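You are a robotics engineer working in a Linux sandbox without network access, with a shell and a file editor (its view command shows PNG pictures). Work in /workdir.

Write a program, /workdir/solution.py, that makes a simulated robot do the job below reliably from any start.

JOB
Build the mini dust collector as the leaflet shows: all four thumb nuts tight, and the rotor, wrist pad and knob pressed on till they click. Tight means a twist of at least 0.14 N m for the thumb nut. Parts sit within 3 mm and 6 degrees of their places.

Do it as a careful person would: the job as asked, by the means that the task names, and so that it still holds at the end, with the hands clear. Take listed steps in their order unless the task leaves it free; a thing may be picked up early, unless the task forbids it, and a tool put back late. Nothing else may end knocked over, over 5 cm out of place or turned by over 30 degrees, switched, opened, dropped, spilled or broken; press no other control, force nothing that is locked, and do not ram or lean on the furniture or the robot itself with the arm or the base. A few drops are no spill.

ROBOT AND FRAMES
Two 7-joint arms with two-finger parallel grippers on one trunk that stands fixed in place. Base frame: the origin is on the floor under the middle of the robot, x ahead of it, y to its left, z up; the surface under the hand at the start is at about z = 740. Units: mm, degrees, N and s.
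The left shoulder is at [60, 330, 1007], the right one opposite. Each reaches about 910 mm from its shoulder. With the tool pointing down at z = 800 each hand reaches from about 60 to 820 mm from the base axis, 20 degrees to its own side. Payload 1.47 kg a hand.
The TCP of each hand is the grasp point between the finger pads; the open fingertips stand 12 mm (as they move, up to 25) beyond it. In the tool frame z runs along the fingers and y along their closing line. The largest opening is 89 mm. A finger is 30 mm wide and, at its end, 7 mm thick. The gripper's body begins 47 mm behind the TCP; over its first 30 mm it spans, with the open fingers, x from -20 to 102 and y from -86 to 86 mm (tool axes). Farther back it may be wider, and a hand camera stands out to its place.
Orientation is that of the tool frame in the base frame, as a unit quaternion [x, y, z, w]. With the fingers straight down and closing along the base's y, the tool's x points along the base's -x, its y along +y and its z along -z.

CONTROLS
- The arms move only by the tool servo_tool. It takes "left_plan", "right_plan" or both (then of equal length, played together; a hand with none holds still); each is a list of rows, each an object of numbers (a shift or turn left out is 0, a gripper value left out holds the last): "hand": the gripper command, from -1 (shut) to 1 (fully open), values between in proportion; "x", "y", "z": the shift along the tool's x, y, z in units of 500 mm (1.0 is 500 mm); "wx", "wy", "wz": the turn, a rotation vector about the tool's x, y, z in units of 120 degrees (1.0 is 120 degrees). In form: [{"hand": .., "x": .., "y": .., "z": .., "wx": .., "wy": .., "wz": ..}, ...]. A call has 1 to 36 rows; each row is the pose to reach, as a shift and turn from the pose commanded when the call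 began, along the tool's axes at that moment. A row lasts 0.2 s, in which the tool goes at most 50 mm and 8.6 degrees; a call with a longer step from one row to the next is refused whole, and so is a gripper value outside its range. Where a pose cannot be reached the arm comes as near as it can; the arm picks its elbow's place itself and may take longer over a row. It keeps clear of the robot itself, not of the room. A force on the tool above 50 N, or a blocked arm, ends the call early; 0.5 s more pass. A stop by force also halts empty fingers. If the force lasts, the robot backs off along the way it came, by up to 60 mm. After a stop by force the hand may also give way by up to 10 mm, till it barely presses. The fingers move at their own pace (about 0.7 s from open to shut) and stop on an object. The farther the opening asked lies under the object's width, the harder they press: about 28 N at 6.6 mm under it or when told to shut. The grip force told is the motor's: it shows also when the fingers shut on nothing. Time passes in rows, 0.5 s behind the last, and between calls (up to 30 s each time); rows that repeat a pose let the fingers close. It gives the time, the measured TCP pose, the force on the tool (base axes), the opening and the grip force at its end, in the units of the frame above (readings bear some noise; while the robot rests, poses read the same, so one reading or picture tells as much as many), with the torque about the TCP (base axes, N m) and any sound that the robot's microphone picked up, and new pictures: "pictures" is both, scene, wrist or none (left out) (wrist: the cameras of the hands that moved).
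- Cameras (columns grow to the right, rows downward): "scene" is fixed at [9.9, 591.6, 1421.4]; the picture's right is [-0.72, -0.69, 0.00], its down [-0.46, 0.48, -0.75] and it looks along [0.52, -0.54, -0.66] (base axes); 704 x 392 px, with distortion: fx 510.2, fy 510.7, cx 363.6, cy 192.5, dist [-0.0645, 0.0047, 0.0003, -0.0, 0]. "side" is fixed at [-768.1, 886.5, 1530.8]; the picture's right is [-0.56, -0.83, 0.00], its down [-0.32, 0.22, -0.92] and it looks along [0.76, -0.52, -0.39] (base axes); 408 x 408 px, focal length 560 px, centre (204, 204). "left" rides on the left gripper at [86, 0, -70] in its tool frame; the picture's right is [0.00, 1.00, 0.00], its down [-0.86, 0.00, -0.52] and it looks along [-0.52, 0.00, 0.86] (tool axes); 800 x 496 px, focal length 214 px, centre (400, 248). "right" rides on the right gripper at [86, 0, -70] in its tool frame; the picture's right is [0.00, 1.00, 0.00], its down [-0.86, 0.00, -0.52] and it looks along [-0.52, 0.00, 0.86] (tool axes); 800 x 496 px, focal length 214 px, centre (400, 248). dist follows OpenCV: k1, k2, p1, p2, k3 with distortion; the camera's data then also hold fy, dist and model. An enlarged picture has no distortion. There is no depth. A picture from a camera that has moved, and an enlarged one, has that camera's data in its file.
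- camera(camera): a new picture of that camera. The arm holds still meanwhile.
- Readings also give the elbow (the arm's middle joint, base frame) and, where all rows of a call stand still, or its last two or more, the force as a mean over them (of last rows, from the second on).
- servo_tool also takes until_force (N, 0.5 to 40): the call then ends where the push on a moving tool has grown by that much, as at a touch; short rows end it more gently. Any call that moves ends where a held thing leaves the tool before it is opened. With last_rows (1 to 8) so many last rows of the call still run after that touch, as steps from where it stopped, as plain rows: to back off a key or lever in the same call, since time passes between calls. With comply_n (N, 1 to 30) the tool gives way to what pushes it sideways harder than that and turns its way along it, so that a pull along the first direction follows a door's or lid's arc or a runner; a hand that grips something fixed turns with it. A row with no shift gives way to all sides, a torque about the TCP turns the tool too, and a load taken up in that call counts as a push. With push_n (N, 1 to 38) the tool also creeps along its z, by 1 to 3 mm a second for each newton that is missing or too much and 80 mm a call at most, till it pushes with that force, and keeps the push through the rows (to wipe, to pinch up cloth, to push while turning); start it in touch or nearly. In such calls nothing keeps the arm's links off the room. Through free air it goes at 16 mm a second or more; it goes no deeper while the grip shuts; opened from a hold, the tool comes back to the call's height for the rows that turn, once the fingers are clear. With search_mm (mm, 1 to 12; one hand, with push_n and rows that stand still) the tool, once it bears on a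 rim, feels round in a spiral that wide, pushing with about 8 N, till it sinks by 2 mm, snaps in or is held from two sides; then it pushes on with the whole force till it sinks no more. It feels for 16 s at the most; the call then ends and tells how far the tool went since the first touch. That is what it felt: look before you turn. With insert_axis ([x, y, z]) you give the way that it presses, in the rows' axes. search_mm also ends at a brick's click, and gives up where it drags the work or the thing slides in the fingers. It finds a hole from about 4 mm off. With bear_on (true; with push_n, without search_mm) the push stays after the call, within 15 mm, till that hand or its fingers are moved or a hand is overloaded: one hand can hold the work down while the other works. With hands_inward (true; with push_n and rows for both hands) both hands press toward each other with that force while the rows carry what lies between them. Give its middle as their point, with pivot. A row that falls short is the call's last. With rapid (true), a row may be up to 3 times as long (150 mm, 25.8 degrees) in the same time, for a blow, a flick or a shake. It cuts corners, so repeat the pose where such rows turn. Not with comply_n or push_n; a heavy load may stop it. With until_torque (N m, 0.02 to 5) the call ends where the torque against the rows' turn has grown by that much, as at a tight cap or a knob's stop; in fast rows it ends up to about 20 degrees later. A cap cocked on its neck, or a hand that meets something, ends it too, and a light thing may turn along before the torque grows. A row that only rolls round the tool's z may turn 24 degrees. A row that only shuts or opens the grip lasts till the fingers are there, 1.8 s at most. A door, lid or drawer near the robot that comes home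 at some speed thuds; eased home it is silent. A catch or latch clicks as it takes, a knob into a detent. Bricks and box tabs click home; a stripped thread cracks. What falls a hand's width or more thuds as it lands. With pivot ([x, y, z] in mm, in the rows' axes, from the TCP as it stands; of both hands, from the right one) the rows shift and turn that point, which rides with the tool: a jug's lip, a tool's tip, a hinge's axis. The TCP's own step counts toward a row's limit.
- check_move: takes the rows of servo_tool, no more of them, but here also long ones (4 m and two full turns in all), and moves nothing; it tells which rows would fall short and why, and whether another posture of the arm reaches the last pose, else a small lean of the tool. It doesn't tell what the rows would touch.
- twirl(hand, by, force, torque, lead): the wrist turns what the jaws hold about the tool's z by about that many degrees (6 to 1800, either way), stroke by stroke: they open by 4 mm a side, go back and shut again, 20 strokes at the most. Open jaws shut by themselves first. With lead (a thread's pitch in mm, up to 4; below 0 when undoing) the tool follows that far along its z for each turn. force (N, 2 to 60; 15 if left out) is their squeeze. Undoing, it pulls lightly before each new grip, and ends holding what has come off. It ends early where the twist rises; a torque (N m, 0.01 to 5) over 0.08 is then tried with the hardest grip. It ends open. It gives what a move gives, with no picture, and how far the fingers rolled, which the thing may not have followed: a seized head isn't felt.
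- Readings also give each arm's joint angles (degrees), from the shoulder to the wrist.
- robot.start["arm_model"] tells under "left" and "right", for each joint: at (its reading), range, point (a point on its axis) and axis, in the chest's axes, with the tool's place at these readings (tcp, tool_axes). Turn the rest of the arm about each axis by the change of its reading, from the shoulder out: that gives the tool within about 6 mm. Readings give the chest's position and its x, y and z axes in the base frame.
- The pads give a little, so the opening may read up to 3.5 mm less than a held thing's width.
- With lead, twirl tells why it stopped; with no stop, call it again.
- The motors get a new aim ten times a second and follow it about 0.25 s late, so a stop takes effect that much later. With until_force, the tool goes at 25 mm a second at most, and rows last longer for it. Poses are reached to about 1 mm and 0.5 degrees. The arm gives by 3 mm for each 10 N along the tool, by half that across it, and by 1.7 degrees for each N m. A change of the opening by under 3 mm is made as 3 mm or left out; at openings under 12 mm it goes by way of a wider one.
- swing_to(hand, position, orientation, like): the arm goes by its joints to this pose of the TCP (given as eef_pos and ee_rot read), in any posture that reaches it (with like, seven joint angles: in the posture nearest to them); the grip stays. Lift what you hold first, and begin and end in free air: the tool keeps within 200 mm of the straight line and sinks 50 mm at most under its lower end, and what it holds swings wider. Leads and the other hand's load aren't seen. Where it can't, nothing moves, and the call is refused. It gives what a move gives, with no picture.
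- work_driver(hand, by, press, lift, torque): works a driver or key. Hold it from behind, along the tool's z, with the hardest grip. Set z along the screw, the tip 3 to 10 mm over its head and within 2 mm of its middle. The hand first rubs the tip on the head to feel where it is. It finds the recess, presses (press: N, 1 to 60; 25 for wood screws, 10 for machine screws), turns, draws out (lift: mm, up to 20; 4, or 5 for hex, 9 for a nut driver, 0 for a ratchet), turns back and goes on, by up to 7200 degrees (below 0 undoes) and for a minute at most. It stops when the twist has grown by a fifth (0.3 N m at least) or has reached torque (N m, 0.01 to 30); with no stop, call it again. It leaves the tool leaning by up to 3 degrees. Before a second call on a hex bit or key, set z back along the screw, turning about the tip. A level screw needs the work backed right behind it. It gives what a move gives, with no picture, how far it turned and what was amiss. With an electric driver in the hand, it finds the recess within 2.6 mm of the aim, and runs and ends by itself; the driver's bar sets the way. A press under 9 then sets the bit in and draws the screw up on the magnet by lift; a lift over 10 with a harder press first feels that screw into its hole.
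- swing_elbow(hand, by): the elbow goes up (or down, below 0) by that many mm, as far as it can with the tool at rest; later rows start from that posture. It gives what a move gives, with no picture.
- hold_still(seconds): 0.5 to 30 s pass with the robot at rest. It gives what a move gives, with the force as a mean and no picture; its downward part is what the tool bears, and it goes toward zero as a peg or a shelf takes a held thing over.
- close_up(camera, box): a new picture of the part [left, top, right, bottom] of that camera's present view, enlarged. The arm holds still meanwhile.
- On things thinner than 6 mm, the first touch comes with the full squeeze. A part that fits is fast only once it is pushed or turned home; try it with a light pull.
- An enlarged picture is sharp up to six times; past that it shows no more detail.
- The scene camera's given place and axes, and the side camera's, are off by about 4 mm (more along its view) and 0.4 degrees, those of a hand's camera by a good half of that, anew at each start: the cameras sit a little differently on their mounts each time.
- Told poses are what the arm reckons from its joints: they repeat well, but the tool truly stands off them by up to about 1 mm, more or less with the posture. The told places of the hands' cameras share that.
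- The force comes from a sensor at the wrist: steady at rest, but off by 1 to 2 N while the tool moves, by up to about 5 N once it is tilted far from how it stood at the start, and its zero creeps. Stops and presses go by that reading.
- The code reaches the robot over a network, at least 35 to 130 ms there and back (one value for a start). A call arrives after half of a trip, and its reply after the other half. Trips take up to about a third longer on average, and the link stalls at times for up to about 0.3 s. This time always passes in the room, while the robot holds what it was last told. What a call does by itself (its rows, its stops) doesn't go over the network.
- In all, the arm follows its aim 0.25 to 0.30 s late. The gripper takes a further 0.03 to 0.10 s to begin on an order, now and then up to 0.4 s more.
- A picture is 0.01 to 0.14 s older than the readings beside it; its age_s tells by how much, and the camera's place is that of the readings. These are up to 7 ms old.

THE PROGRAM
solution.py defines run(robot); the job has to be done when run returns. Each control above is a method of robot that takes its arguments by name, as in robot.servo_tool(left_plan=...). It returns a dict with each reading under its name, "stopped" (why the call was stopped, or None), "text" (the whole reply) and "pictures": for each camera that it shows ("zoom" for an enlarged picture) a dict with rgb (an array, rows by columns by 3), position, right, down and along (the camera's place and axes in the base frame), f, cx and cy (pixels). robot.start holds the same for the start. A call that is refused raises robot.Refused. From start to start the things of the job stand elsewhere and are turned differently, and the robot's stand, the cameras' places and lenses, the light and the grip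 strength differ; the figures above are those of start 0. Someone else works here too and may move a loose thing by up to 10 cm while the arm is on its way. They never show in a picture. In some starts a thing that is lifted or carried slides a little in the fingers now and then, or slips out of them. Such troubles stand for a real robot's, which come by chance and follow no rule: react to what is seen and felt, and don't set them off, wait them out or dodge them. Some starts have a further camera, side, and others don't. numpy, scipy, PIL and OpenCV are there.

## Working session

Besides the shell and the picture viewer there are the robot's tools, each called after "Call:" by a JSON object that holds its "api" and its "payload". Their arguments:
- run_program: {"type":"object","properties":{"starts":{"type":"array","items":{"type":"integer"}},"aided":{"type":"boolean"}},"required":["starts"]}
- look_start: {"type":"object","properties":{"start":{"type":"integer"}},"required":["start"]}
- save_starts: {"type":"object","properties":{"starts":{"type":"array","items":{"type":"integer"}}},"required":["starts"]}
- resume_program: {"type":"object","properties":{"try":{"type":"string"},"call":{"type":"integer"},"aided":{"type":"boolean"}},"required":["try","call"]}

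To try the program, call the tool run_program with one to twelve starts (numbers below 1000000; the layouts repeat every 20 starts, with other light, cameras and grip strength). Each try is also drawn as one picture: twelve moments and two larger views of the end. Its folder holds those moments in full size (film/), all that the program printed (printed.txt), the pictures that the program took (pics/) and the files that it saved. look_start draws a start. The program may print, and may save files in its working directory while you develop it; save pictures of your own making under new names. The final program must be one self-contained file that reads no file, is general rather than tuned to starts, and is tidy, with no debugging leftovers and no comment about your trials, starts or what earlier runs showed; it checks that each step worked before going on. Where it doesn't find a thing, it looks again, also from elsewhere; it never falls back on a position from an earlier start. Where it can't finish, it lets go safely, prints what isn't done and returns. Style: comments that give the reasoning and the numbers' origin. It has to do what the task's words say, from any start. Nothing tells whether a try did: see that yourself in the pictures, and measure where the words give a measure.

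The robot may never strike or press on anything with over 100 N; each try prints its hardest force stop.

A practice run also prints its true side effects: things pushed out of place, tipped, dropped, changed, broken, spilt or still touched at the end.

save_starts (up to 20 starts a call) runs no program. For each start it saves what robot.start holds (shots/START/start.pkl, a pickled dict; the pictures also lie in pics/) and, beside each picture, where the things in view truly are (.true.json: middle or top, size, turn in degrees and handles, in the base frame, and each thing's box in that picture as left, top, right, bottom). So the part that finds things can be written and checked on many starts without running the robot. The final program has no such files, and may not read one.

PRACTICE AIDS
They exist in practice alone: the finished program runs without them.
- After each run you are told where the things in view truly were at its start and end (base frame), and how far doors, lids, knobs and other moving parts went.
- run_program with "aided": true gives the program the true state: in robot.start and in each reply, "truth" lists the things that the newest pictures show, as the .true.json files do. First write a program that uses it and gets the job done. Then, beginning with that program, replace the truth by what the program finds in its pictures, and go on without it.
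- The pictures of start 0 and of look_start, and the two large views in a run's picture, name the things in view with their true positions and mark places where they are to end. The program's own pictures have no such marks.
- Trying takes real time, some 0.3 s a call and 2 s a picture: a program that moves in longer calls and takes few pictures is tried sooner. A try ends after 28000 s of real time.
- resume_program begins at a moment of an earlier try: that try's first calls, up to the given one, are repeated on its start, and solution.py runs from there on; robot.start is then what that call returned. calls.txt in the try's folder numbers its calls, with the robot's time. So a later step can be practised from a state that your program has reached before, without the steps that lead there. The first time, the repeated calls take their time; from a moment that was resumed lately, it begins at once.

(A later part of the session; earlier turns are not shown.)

```bash
cd /workdir && ls && wc -l src/* tools/*
```

```text
pics
runs
shots
solution.py
src
start0
tools
   24 src/00_head.py
   66 src/10_geom.py
  181 src/20_shapes.py
  178 src/30_vision.py
   43 src/ex1.py
   56 src/ex_lib.py
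   50 tools/ba.py
   26 tools/ba1.py
   34 tools/ba2.py
   26 tools/ba3.py
   37 tools/ba4.py
   38 tools/ba5.py
    3 tools/build.sh
   51 tools/dv.py
   24 tools/kin.py
   11 tools/logm.py
   14 tools/mont.py
  449 tools/sol.py
   34 tools/t1.py
   10 tools/tab.py
   28 tools/tomo.py
 1383 total
```

```bash
cd /workdir && cat src/00_head.py src/10_geom.py src/20_shapes.py
```

```text
"""Build the mini dust collector in the order of its leaflet.

The leaflet's steps: 1 base, 2 four dampers on the studs, 3 fan frame, 4 four thumb nuts,
5 rotor, 6 cover (its deck over the power block), 7 filter, 8 grille (both with their
middle bar along the box), 9 knob and wrist pad.

Everything is found with the hand cameras. Colour tells roughly where a part lies; its pose
comes from fitting the edges of its measured shape to enlarged pictures. A part is measured
again in the fingers, set in by feel, and then checked in its place.

Units are mm, degrees, N and N m. A pose is a 4 x 4 matrix.
"""
import itertools
from functools import lru_cache

import cv2
import numpy as np
from scipy.spatial import ConvexHull
from scipy.spatial.transform import Rotation


class Trouble(Exception):
    """An attempt did not work; it may be tried again."""


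# ---------------------------------------------------------------- geometry

inv = np.linalg.inv
norm = np.linalg.norm


def shift(x=0.0, y=0.0, z=0.0):
    pose = np.eye(4)
    pose[:3, 3] = x, y, z
    return pose


def turn(x=0.0, y=0.0, z=0.0):
    """The turn by a rotation vector."""
    pose = np.eye(4)
    pose[:3, :3] = cv2.Rodrigues(np.radians([x, y, z]))[0]
    return pose


def apply(pose, points):
    return np.asarray(points, float) @ pose[:3, :3].T + pose[:3, 3]


def unit(vectors):
    return vectors / np.maximum(norm(vectors, axis=-1, keepdims=True), 1e-9)


def wrap(angle):
    return (angle + 180) % 360 - 180


def bearing(vector):
    return np.degrees(np.arctan2(vector[1], vector[0]))


def rotvec(pose):
    return Rotation.from_matrix(pose[:3, :3]).as_rotvec(degrees=True)


def yaw_of(pose):
    """The turn about the vertical, read off the y axis (a hand's closing line)."""
    return wrap(bearing(pose[:3, 1]) - 90)


def tilt_of(pose):
    return np.degrees(np.arccos(np.clip(pose[2, 2], -1, 1)))


def level(pose):
    return shift(*pose[:3, 3]) @ turn(z=yaw_of(pose))


def about(point, motion):
    return shift(*point) @ motion @ shift(*-np.asarray(point))


def grid(*axes):
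    return np.stack(np.meshgrid(*axes, indexing="ij"), -1).reshape(-1, len(axes))


def steps(limit, step):
    """Values from -limit to limit, zero among them."""
    count = int(limit / step + 1e-6)
    return np.arange(-count, count + 1) * step


# ---------------------------------------------------------------- shapes

class Body:
    """A convex body: the hull of some points, grown by the radius of its rounded edges."""

    def __init__(self, points, rounding=0.0):
        self.points = np.asarray(points, float)
        self.rounding = rounding
        self.planes = np.unique(ConvexHull(self.points).equations.round(6), axis=0)
        self.middle = self.points.mean(0)
        self.radius = norm(self.points - self.middle, axis=1).max() + rounding

    def heights(self, points):
        """How far the points lie outside each face."""
        return points @ self.planes[:, :3].T + self.planes[:, 3] - self.rounding

    def hides(self, eye, points, margin):
        """Which lines of sight from the eye to the points pass through the grown body."""
        start = self.heights(eye) - margin
        change = self.heights(points) - margin - start
        cross = -start / np.where(np.abs(change) < 1e-9, 1e-9, change)
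        falling = change <= -1e-9
        enter = np.where(falling, cross, 0).max(1)
        leave = np.where(falling, 1, cross).min(1)
        return enter < leave

    def outline(self, eye, spacing):
        """Edge samples round the body as the eye sees it."""
        along = unit(self.middle - eye)
        across = unit(np.cross(along, np.eye(3)[np.abs(along).argmin()]))
        seen = (self.points - eye) @ np.column_stack([across, np.cross(along, across), along])
        corners = self.points[ConvexHull(seen[:, :2] / seen[:, 2:]).vertices]
        edges = chain(np.vstack([corners, corners[:1]]), spacing)
        edges[:, :3] += self.rounding * unit(np.cross(edges[:, 3:], edges[:, :3] - eye))
        return edges


def chain(corners, spacing):
    """Edge samples (a point and a direction in each row) along a line of corners."""
    corners = np.asarray(corners, float)
    sides = np.diff(corners, axis=0)
    ends = np.concatenate([[0], np.cumsum(norm(sides, axis=1))])
    count = max(3, int(ends[-1] / spacing))
    at = (np.arange(count) + 0.5) * ends[-1] / count
    side = np.searchsorted(ends, at) - 1
    way = unit(sides[side])
    return np.hstack([corners[side] + way * (at - ends[side])[:, None], way])


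def circle(radius, z, x=0.0, y=0.0, count=48):
    angle = np.linspace(0, 2 * np.pi, count + 1)
    return np.column_stack([x + radius * np.cos(angle), y + radius * np.sin(angle),
                            np.full(count + 1, z)])


def ring(radius, z, x=0.0, y=0.0):
    return chain(circle(radius, z, x, y, 96), max(0.9, radius / 8))


def rectangle(xs, ys, z):
    return chain([(xs[i], ys[j], z) for i, j in ((0, 0), (1, 0), (1, 1), (0, 1), (0, 0))], 4)


def box(xs, ys, zs, rounding=0.0):
    return Body(grid(*[(min(v) + rounding, max(v) - rounding) for v in (xs, ys, zs)]), rounding)


def drum(radius, zs, x=0.0, y=0.0, rounding=0.0):
    ends = (zs[0] + rounding, zs[1] - rounding)
    return Body(np.vstack([circle(radius - rounding, z, x, y)[1:] for z in ends]), rounding)


class Shape:
    """What the cameras see of a thing and what a hand must keep clear of.

    bodies are solid and show their outline; fillers are solid only; skins show an outline
    only; marks are edge samples that lie on the surface.
    """

    def __init__(self, bodies=(), marks=(), fillers=(), skins=()):
        self.solids = [*bodies, *fillers]
        self.outlined = [*bodies, *skins]
        self.marks = list(marks)
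        every = [*self.solids, *skins]
        low = np.min([b.points.min(0) - b.rounding for b in every], axis=0)
        high = np.max([b.points.max(0) + b.rounding for b in every], axis=0)
        self.corners = grid(*zip(low, high))
        self.middle = (low + high) / 2
        self.size = high - low
        self.radius = max(norm((b.points - self.middle)[:, :2], axis=1).max() + b.rounding
                          for b in every)

    def hides(self, eye, points, margin):
        hidden = np.zeros(len(points), bool)
        for body in self.solids:
            # The faces of a rounded body meet in corners that the body itself lacks.
            hidden |= body.hides(eye, points, margin - 0.45 * body.rounding)
        return hidden

    def edges(self, eye):
        edges = np.vstack([b.outline(eye, np.clip(b.radius / 14, 0.9, 4)) for b in self.outlined]
                          + self.marks)
        return edges[~self.hides(eye, edges[:, :3], -0.15)]


# The parts' sizes are measured from calibrated pictures. Each part's origin is the middle of
# its foot; y runs along the box, from the power block or deck toward the fan.
BOTH = np.array([-1, 1])
FAN_Y = 22.0
HOLES = grid(41.25 * BOTH, 41.25 * BOTH)
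STUDS = HOLES + [0, FAN_Y]
STUD_TOP = 54.0
MAT_HEIGHT = 6.0

PLATE = box(70 * BOTH, 92.5 * BOTH, (0, 8))
POWER_BLOCK = box(33 * BOTH, (-75.3, -42.3), (8, 22.3), 0.8)
LIPS = ([box((60 * s, 66.6 * s), 79 * BOTH, (8, 16)) for s in BOTH]
        + [box(57 * BOTH, (82.6 * s, 89.1 * s), (8, 16)) for s in BOTH])
STUD_BODIES = [Body(np.vstack([circle(r, z, x, y, 24)[1:]
                               for r, z in ((2.95, 10), (2.95, 52), (2.2, STUD_TOP))]))
               for x, y in STUDS]
COVER_WALLS = ([box((57 * s, 70 * s), 92.5 * BOTH, (0, 71)) for s in BOTH]
               + [box(70 * BOTH, ys, (0, 71)) for ys in ((-92.5, -35), (79, 92.5))])
FRAME_WALLS = [Body(apply(turn(z=angle), grid(xs, ys, (0, 20))))
               for start, xs, ys in ((0, (43.2, 49), (-49, 49)), (45, (43.2, 56), (-13, 13)))
               for angle in range(start, 360, 90)]
FILTER_WALLS = [Body(apply(turn(z=angle), grid((52, 56), (-56, 56), (0, 13))))
                for angle in range(0, 360, 90)]

SHAPES = {
    "base": Shape([PLATE, POWER_BLOCK, *STUD_BODIES], [ring(7.1, 10, x, y) for x, y in STUDS],
                  LIPS),
    "damper": Shape([drum(8, (0, 12), rounding=0.7)], [ring(3.5, 0), ring(3.5, 12)]),
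    "frame": Shape(marks=[ring(43.1, 20), ring(10.6, 16), *[ring(3.75, 20, x, y) for x, y in HOLES]],
                   fillers=[*FRAME_WALLS, drum(12, (0, 16), rounding=1.5)],
                   skins=[box(49 * BOTH, 49 * BOTH, (0, 20), 0.5)]),
    "nut": Shape([drum(11.1, (3.3, 16), rounding=0.8), drum(6.8, (0, 4), rounding=0.5)],
                 [ring(3.2, 0), ring(3.2, 16)]),
    "rotor": Shape([drum(17, (13, 28), rounding=1)], [ring(9, 28)], [drum(40, (0, 15))]),
    "cover": Shape(marks=[rectangle(57 * BOTH, FAN_Y + 57 * BOTH, 71)],
                   fillers=[*COVER_WALLS, box((-43, 7), (-68, -60), (71, 78)),
                            drum(3, (71, 80), 48, -64)],
                   skins=[box(70 * BOTH, 92.5 * BOTH, (0, 71))]),
    "filter": Shape(marks=[rectangle((6 * s, 52 * s), 52 * BOTH, 13) for s in BOTH],
                    fillers=[*FILTER_WALLS, box(6 * BOTH, 56 * BOTH, (0, 13)),
                             box(56 * BOTH, 56 * BOTH, (0, 3))],
                    skins=[box(56 * BOTH, 56 * BOTH, (0, 13), 0.3)]),
    "grille": Shape([box(56 * BOTH, 56 * BOTH, (0, 3)), box(6 * BOTH, 14 * BOTH, (2, 16), 1)],
                    [rectangle((7.1 * s, 51 * s), 51 * BOTH, 3) for s in BOTH]),
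    "knob": Shape([drum(12.1, (0, 16), rounding=1.5)], [ring(8.4, 16)]),
    "pad": Shape([box(42 * BOTH, 15 * BOTH, (0, 17), 3)]),
}


def fingertip(gap):
    """How far the fingertips stand beyond the TCP: they swing on links 55 mm long."""
    return np.sqrt(55 ** 2 - (gap / 2 - 8.94) ** 2) - 30.4


@lru_cache(maxsize=None)
def hand_shape(gap):
    """The hand at an opening, in the tool frame, as measured with the hand cameras."""
    y, z = gap / 2, fingertip(gap)
    solids = [box((-24, 24.6), 58 * BOTH, (-80, -47.2)), box(38 * BOTH, 62 * BOTH, (-150, -80)),
              box((30, 116), 26 * BOTH, (-125, -72)), drum(50, (-300, -150))]
    lines = [[(24.67, -14, -47.08), (24.67, 14, -47.08)]]
    for s in BOTH:
        link = [(y + 4, z - 44), (y + 19, z - 44), (y + 34, z - 66), (y + 4, z - 66)]
        solids += [box(15.8 * BOTH, (s * y, s * (y + 6.9)), (z - 48, z), 1.5),
                   box(8 * BOTH, (s * (y + 7), s * (y + 13.9)), (z - 48, z - 10)),
                   Body([(x, s * a, b) for x in (-14, 14) for a, b in link]),
                   box(8 * BOTH, (s * 20, s * min(88, y + 60)), (-80, z - 64))]
        edges = [[(16.1, 6.95, -6), (16.1, 6.95, -17)], [(14.9, 2.9, -0.96), (14.9, 5.6, -0.96)],
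                 [(8.1, 13.93, -16), (8.1, 13.93, -26)], [(10, 0.03, -1.12), (-10, 0.03, -1.12)],
                 [(-14.44, 0.03, -7), (-14.44, 0.03, -37)]]
        if gap < 50:
            edges.append([(8.37, 20.5, -46.96), (8.37, 26.5, -52.96)])
        lines += list((np.array(edges) + [0, y, z]) * [1, s, 1])
    return Shape(marks=[chain(line, 1) for line in lines], fillers=solids)
```

```bash
cd /workdir && cat src/30_vision.py src/ex_lib.py tools/t1.py tools/build.sh tools/kin.py
```

```text
# ---------------------------------------------------------------- pictures and edge fitting

# A hand camera's told place and axes (right, down, along) in the tool frame.
TOLD_MOUNT = shift(85.65, 0, -70.7) @ turn(y=-31.2) @ turn(z=90)
PICTURE_SIZE = np.array([800, 496])
FOCAL_LENGTH = 213.7


def sample(image, pixels):
    flat = pixels.reshape(-1, pixels.shape[-2], 2).astype(np.float32)
    values = cv2.remap(image, flat, None, cv2.INTER_LINEAR, borderMode=cv2.BORDER_REPLICATE)
    return values.reshape(pixels.shape[:-1] + image.shape[2:])


class View:
    """A hand camera's picture, with the tool's pose and what may hide things in it."""

    def __init__(self, picture, mount, gap):
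        told = shift(*picture["position"])
        axes = np.column_stack([picture[k] for k in ("right", "down", "along")])
        told[:3, :3] = Rotation.from_matrix(axes).as_matrix()
        self.tool = told @ inv(TOLD_MOUNT)
        self.pose = self.tool @ mount
        self.gap = gap
        self.focal = picture["f"]
        self.centre = np.array([picture["cx"], picture["cy"]]) - 0.5
        self.rgb = np.asarray(picture["rgb"])
        self.blockers = [(hand_shape(round(gap)), self.tool)]
        self.blurred = {}

    def tones(self, blur):
        """Brightness and two colour differences, which count double: shadows change them less."""
        if blur not in self.blurred:
            mix = np.float32([[0.3, 0.5, 0.2], [2, -2, 0], [1, 1, -2]])
            self.blurred[blur] = cv2.GaussianBlur(np.float32(self.rgb) @ mix.T, (0, 0), blur)
        return self.blurred[blur]

    def project(self, points):
        seen = apply(inv(self.pose), points)
        return self.centre + self.focal * seen[..., :2] / np.maximum(seen[..., 2:], 1)

    def rays(self, pixels):
        flat = (np.asarray(pixels) - self.centre) / self.focal
        return np.concatenate([flat, np.ones_like(flat[..., :1])], -1) @ self.pose[:3, :3].T

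    def scale(self, point):
        """Pixels per mm at a point."""
        return self.focal / max(apply(inv(self.pose), point)[2], 30)

    def shows(self, points):
        pixels = self.project(points)
        shown = ((pixels > 4) & (pixels < np.array(self.rgb.shape[1::-1]) - 5)).all(1)
        for shape, pose in self.blockers:
            back = inv(pose)
            shown &= ~shape.hides(apply(back, self.pose[:3, 3]), apply(back, points), 0.3)
        return shown

    def edges(self, shape, pose):
        """The visible edge points of a shape, and the edges' normals in the picture."""
        edges = shape.edges(apply(inv(pose), self.pose[:3, 3]))
        edges = edges[self.shows(apply(pose, edges[:, :3]))]
        points = apply(pose, edges[:, :3])
        way = self.project(points + 0.01 * edges[:, 3:] @ pose[:3, :3].T) - self.project(points)
        return points, unit(way)[:, ::-1] * [1, -1]

    def nearest_edges(self, pixels, normals, reach):
        """How far along each normal the picture has its edge (NaN where it has none)."""
        offsets = steps(reach + 1.5, 0.5)
        line = pixels[:, None] + normals[:, None] * offsets[:, None]
        aside = normals[:, None, ::-1] * [1, -1]
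        profile = sum(sample(self.tones(0.9), line + k * aside) for k in (-2, 0, 2)) / 3
        slope = norm(profile[:, 2:] - profile[:, :-2], axis=2)
        before, here, after = slope[:, :-2], slope[:, 1:-1], slope[:, 2:]
        offsets = offsets[2:-2]
        # Grain alone makes slopes of up to about 2.5 grey levels a pixel.
        merit = (here >= before) * (here > after) * (here > 2.5) * np.sqrt(here)
        merit = merit * np.exp(-(offsets / reach) ** 2)
        best = np.arange(len(pixels)), merit.argmax(1)
        bend = np.minimum(before[best] - 2 * here[best] + after[best], -1e-6)
        found = offsets[best[1]] + 0.25 * (before[best] - after[best]) / bend
        return np.where(merit[best] > 0, found, np.nan)


def edge_scores(shape, pose, views, moves, step):
    """How well the shape's edges meet the pictures' edges after each of the shifts."""
    total, count = np.zeros(len(moves)), 0
    for view in views:
        points, normals = view.edges(shape, pose)
        if len(points) < 5:
            continue
        thin = slice(None, None, 1 + len(points) // 150)
        points, normals = points[thin], normals[thin]
        blur = float(np.clip(np.round(0.45 * step * view.scale(points.mean(0))), 1, 6))
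        pixels = view.project(points + moves[:, None])
        tones = view.tones(blur)
        across, along = (norm(sample(tones, pixels + blur * way) - sample(tones, pixels - blur * way),
                              axis=2) for way in (normals, normals[:, ::-1] * [1, -1]))
        # Saturating, so that many true edges outweigh a few strong wrong ones.
        total += (across / (across + 2 * along + 12)).sum(1)
        count += len(points)
    return total / max(count, 1)


def search_pose(shape, pose, views, moves, step, yaws=(0,)):
    """The best of the given shifts and turns about the vertical, and its score."""
    best = (-1.0, pose)
    for yaw in yaws:
        turned = about(apply(pose, shape.middle), turn(z=yaw)) @ pose
        scores = edge_scores(shape, turned, views, moves, step)
        if scores.max() > best[0]:
            best = (scores.max(), shift(*moves[scores.argmax()]) @ turned)
    return best


def fit_pose(shape, pose, views, slack, reach=2.0):
    """Draw a shape's edges onto the pictures' edges, from within reach (mm) of them.

    slack tells how far the pose may be off: three shifts and three turns, in base axes.
    Returns the pose and the share of its edge samples that the pictures bear out.
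    """
    start, middle = pose, apply(pose, shape.middle)
    stiffness = np.diag(1 / np.asarray(slack, float) ** 2)
    change, share = np.zeros(6), 0.0
    for part in (1, 0.7, 0.45, 0.3, 0.2, 0.1):
        slopes, misses, widths = [], [], []
        for view in views:
            points, normals = view.edges(shape, pose)
            if len(points) < 5:
                continue
            pixels = view.project(points)
            width = max(2.5, part * reach * view.scale(points.mean(0)))
            by_shift = np.column_stack([((view.project(points + 0.01 * axis) - pixels)
                                         * normals).sum(1) / 0.01 for axis in np.eye(3)])
            by_turn = np.radians(np.cross(points - middle - change[:3], by_shift))
            slopes.append(np.hstack([by_shift, by_turn]))
            misses.append(view.nearest_edges(pixels, normals, width))
            widths.append(np.full(len(points), width))
        if not slopes:
            return start, 0.0
        miss = np.concatenate(misses)
        found = np.isfinite(miss)
        slope, miss, width = np.vstack(slopes)[found], miss[found], np.concatenate(widths)[found]
        step = np.zeros(6)
        for narrowing in (1, 0.6, 0.4, 0.3):
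            weight = 1 / (1 + ((miss - slope @ step) / (narrowing * width)) ** 2) ** 2
            # Neighbouring samples err alike, so each counts as good to only 2 pixels.
            weighted = slope.T * weight / 2 ** 2
            step = np.linalg.solve(weighted @ slope + stiffness, weighted @ miss - stiffness @ change)
        change += step
        pose = about(middle, shift(*change[:3]) @ turn(*change[3:])) @ start
        # The told camera places scatter by about 0.2 mm.
        allowed = 0.6 + 0.25 * norm(slope[:, :3], axis=1)
        share = (np.abs(miss - slope @ step) < allowed).sum() / len(found)
    return pose, share


class FingerView(View):
    """A picture of the hand's own fingers, in the tool frame."""

    def __init__(self, picture, gap):
        super().__init__(picture, TOLD_MOUNT, gap)
        self.pose = TOLD_MOUNT
        self.marks = np.vstack(hand_shape(gap).marks)

    def edges(self, shape, pose):
        points = apply(pose, self.marks[:, :3])
        way = self.project(points + 0.01 * self.marks[:, 3:]) - self.project(points)
        return points, unit(way)[:, ::-1] * [1, -1]


def mount_from_fingers(views):
    """Where the camera truly sits on the hand; it is some mm off its told place."""
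    shape = hand_shape(0)
    _, pose = search_pose(shape, np.eye(4), views, grid(steps(10, 1), steps(6, 1), steps(12, 1)), 1)
    pose, share = fit_pose(shape, pose, views, [3, 3, 3, 0.25, 0.25, 0.25], 1.5)
    return inv(pose) @ TOLD_MOUNT, share

import numpy as np, cv2, pickle, time
from scipy.spatial.transform import Rotation as Rot
np.set_printoptions(precision=2,suppress=True,linewidth=200)
SH={'left':np.array([60,330.]),'right':np.array([60,-330.])}
def pose(r,h): return np.array(r[h+'_eef_pos'],float), Rot.from_quat(r[h+'_ee_rot']).as_matrix()
def rz(a): return Rot.from_euler('z',a,degrees=True).as_matrix()
def down(yaw=0,pitch=0):
    return rz(yaw)@np.diag([-1.,1,-1])@Rot.from_euler('y',pitch,degrees=True).as_matrix()
def wrap(a): return (a+180)%360-180
def yaw_of(R): return np.degrees(np.arctan2(-R[0,1],R[1,1]))
def phi(h,p): d=np.array(p[:2])-SH[h]; return np.degrees(np.arctan2(d[1],d[0]))
class B:
    def __init__(s,robot):
        s.r=robot; s.last=robot.start; s.cmd={h:pose(s.last,h) for h in('left','right')}; s.n=0; s.log=[]
    def move(s,h,p,R=None,hand=None,step=40,hold=1,**kw):
        p0,R0=s.cmd[h]; R=R0 if R is None else R
        p=np.array(p,float)
        q7=s.last[h+'_joint angles'][6]*(1 if h=='left' else -1)
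        ref=phi(h,p0)+180+q7; y0=ref+wrap(yaw_of(R0)-ref)
        y1=phi(h,p)+180+wrap(yaw_of(R)-phi(h,p)-180)
        T0=rz(-y0)@R0;T1=rz(-y1)@R; w=Rot.from_matrix(T0.T@T1).as_rotvec()
        n=int(max(1,np.ceil(np.linalg.norm(p-p0)/step),np.ceil((abs(y1-y0)+np.degrees(np.linalg.norm(w)))/8)))
        path=[(p0+(p-p0)*i/n,rz(y0+(y1-y0)*i/n)@T0@Rot.from_rotvec(w*i/n).as_matrix()) for i in range(1,n+1)]+[(p,R)]*hold
        while path:
            k=20 if abs(y1-y0)>100 else 36
            part,path=path[:k],path[k:]
            rows=[]
            for q,Q in part:
                a=R0.T@(q-p0)/500;b=Rot.from_matrix(R0.T@Q).as_rotvec(degrees=True)/120
                row=dict(zip(('x','y','z','wx','wy','wz'),map(float,[*a,*b])))
                if hand is not None: row['hand']=float(hand)
                rows.append(row)
            s.last=s.r.servo_tool(**{h+'_plan':rows},**kw); p0,R0=part[-1]
            if s.last['stopped']: break
        s.cmd[h]=(p,R)
        q,Q=pose(s.last,h)
        print(h[0],'to',p.round(1),'err',(q-p).round(2),Rot.from_matrix(Q@R.T).as_rotvec(degrees=True).round(2),s.last['stopped'],s.last['time_s'],np.round(s.last[h+'_joint angles']).astype(int),'F',s.last[h+'_contact_force'],'gap',s.last[h+'_finger_gap'],s.last[h+'_grip_force'])
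        if s.last['stopped']: s.cmd[h]=(q,Q)
        return s.last
    def grip(s,h,gap):
        s.last=s.r.servo_tool(**{h+'_plan':[{'hand':float(np.clip(gap/44.4-1,-1,1))}]*2})
        print('grip',gap,s.last[h+'_finger_gap'],s.last[h+'_grip_force'],s.last['time_s'])
    def keep(s,name,cam,z):
        s.log.append(dict(name=name,cam=cam,pic=z,cmd=s.cmd.get(cam),read={k:v for k,v in s.last.items() if k not in('pictures','truth')}))
        s.cam=z
    def pic(s,cam,name):
        z=s.r.camera(camera=cam)['pictures'][cam]; s.keep(name,cam,z); return z
    def box(s,cam,box,name):
        z=s.r.close_up(camera=cam,box=box)['pictures']['zoom']; s.keep(name,cam,z); return z
    def zoom(s,cam,P,rad,name):
        p,R=pose(s.last,cam); a=np.radians(31.2)
        C=R@np.array([[0,1,0],[-np.cos(a),0,-np.sin(a)],[-np.sin(a),0,np.cos(a)]]).T
        d=C.T@(np.array(P)-p-R@[85.65,0,-70.7])
        u=400+213.7*d[0]/d[2]; v=248+213.7*d[1]/d[2]; r=rad*213.7/d[2]
        return s.box(cam,[int(max(0,u-r)),int(max(0,v-r)),int(min(800,u+r)),int(min(496,v+r))],name)
    def save(s): pickle.dump(s.log,open('log.pkl','wb'))
import sys,pickle,time
from sol import *
np.set_printoptions(precision=2,suppress=True,linewidth=200)
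NAME={'base':'collector base','cover':'collector cover','frame':'fan frame','grille':'grille','filter':'pleated filter','rotor':'fan rotor','knob':'speed knob','nut':'thumb nut','damper':'rubber damper','pad':'wrist pad'}
B=pickle.load(open('/workdir/pics/ba5.pkl','rb'))
def load(s):
    L=pickle.load(open(f'/workdir/runs/006_start{s}/log.pkl','rb'));tr={}
    for t in L[-1]['truth']: tr.setdefault(t['name'],[]).append(t)
    M={}
    for h in('left','right'):
        vs=[FingerView(e['pic'],e['read'][h+'_finger_gap']) for e in L[:-1] if e['cam']==h and e['name'] in('fing45','fing88.8')]
        M[h],sh=mount_from_fingers(vs)
        if __name__=='__main__': print(s,h,round(sh,2),M[h][:3,3]-TOLD_MOUNT[:3,3]-[B[f'{s}{h}.p{i}'] for i in range(3)],rotvec(inv(TOLD_MOUNT)@M[h])-[B[f'{s}{h}.w{i}'] for i in range(3)])
    V={}
    for e in L[:-1]: V.setdefault(e['name'].split()[-1],[]).append(View(e['pic'],M[e['cam']],e['read'][e['cam']+'_finger_gap']))
    return V,tr
def overlay(v,shape,pose,g=.7):
    im=(255*(v.rgb[...,::-1]/255.)**g).astype(np.uint8);p,n=v.edges(shape,pose);uv=v.project(p)
    if len(p):
      for a,e in zip(uv,v.nearest_edges(uv,n,3)): cv2.circle(im,tuple(int(x) for x in np.round(a*8)),11,(0,255,0) if abs(e)<1.5 else (0,0,255),-1,cv2.LINE_AA,3)
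    return im
if __name__=='__main__':
  rng=np.random.default_rng(0)
  for s in(1,3,4,7,11,14,15,19):
    V,tr=load(s);o=[]
    for k,n in NAME.items():
        t=tr[n][0];t0=time.time()
        if t['tilt']: continue
        P=shift(*t['centre'][:2],t['foot_top_z'][0])@turn(z=t['yaw']);vs=V[k][:2];big=k in('base','cover','frame','grille','filter','pad')
        Q=shift(*rng.uniform(-4,4,2))@P@turn(z=rng.uniform(-3,3))
        sc,Q=search_pose(SHAPES[k],Q,vs,grid(steps(6,1.5),steps(6,1.5),[0]),1.5,steps(4.5,1.5) if big else(0,))
        Q,sh=fit_pose(SHAPES[k],Q,vs,[3,3,2,2,2,2])
        o.append(f"{k} {sc:.2f} {sh:.2f} {Q[:3,3]-P[:3,3]} t{tilt_of(Q):.1f}"+(f" y{wrap(yaw_of(Q)-t['yaw']):.1f}" if big else ''))
    print(' | '.join(o))
#!/bin/sh
# build.sh [extra files appended for practice]
cd /workdir; cat src/[0-9]*.py "$@" > solution.py; cat src/[0-9]*.py > tools/sol.py
import numpy as np,pickle
from scipy.spatial.transform import Rotation as Rot
def fk(m,q,all=False):
    R=np.eye(3);t=np.zeros(3);pts=[];ax=[]
    for a,p,x,v in zip(m['at'],m['point'],m['axis'],q):
        x=np.array(x)/np.linalg.norm(x);p=np.array(p)
        pts.append(R@p+t);ax.append(R@x)
        r=Rot.from_rotvec(x*np.radians(v-a)).as_matrix()
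        t=t+R@(p-r@p);R=R@r
    P=R@np.array(m['tcp'])+t;Q=R@np.array(m['tool_axes']).T
    return (P,Q,np.array(pts),np.array(ax)) if all else (P,Q)
if __name__=='__main__':
    np.set_printoptions(precision=2,suppress=True)
    d=pickle.load(open('shots/0/start.pkl','rb'))
    for h in('left','right'):
        m=d['arm_model'][h]
        for x in fk(m,[0]*7,True): print(x)
    for s in range(20):
        d=pickle.load(open(f'shots/{s}/start.pkl','rb'))
        o=[]
        for h in('left','right'):
            p=d['pictures'][h];R=Rot.from_quat(d[h+'_ee_rot']).as_matrix()
            o+=[R.T@(p['position']-d[h+'_eef_pos']),R.T@p['along'],p['f'],p['cx'],p['cy'],p.get('dist')]
        print(s,*o,d['pictures']['scene']['position'])
```

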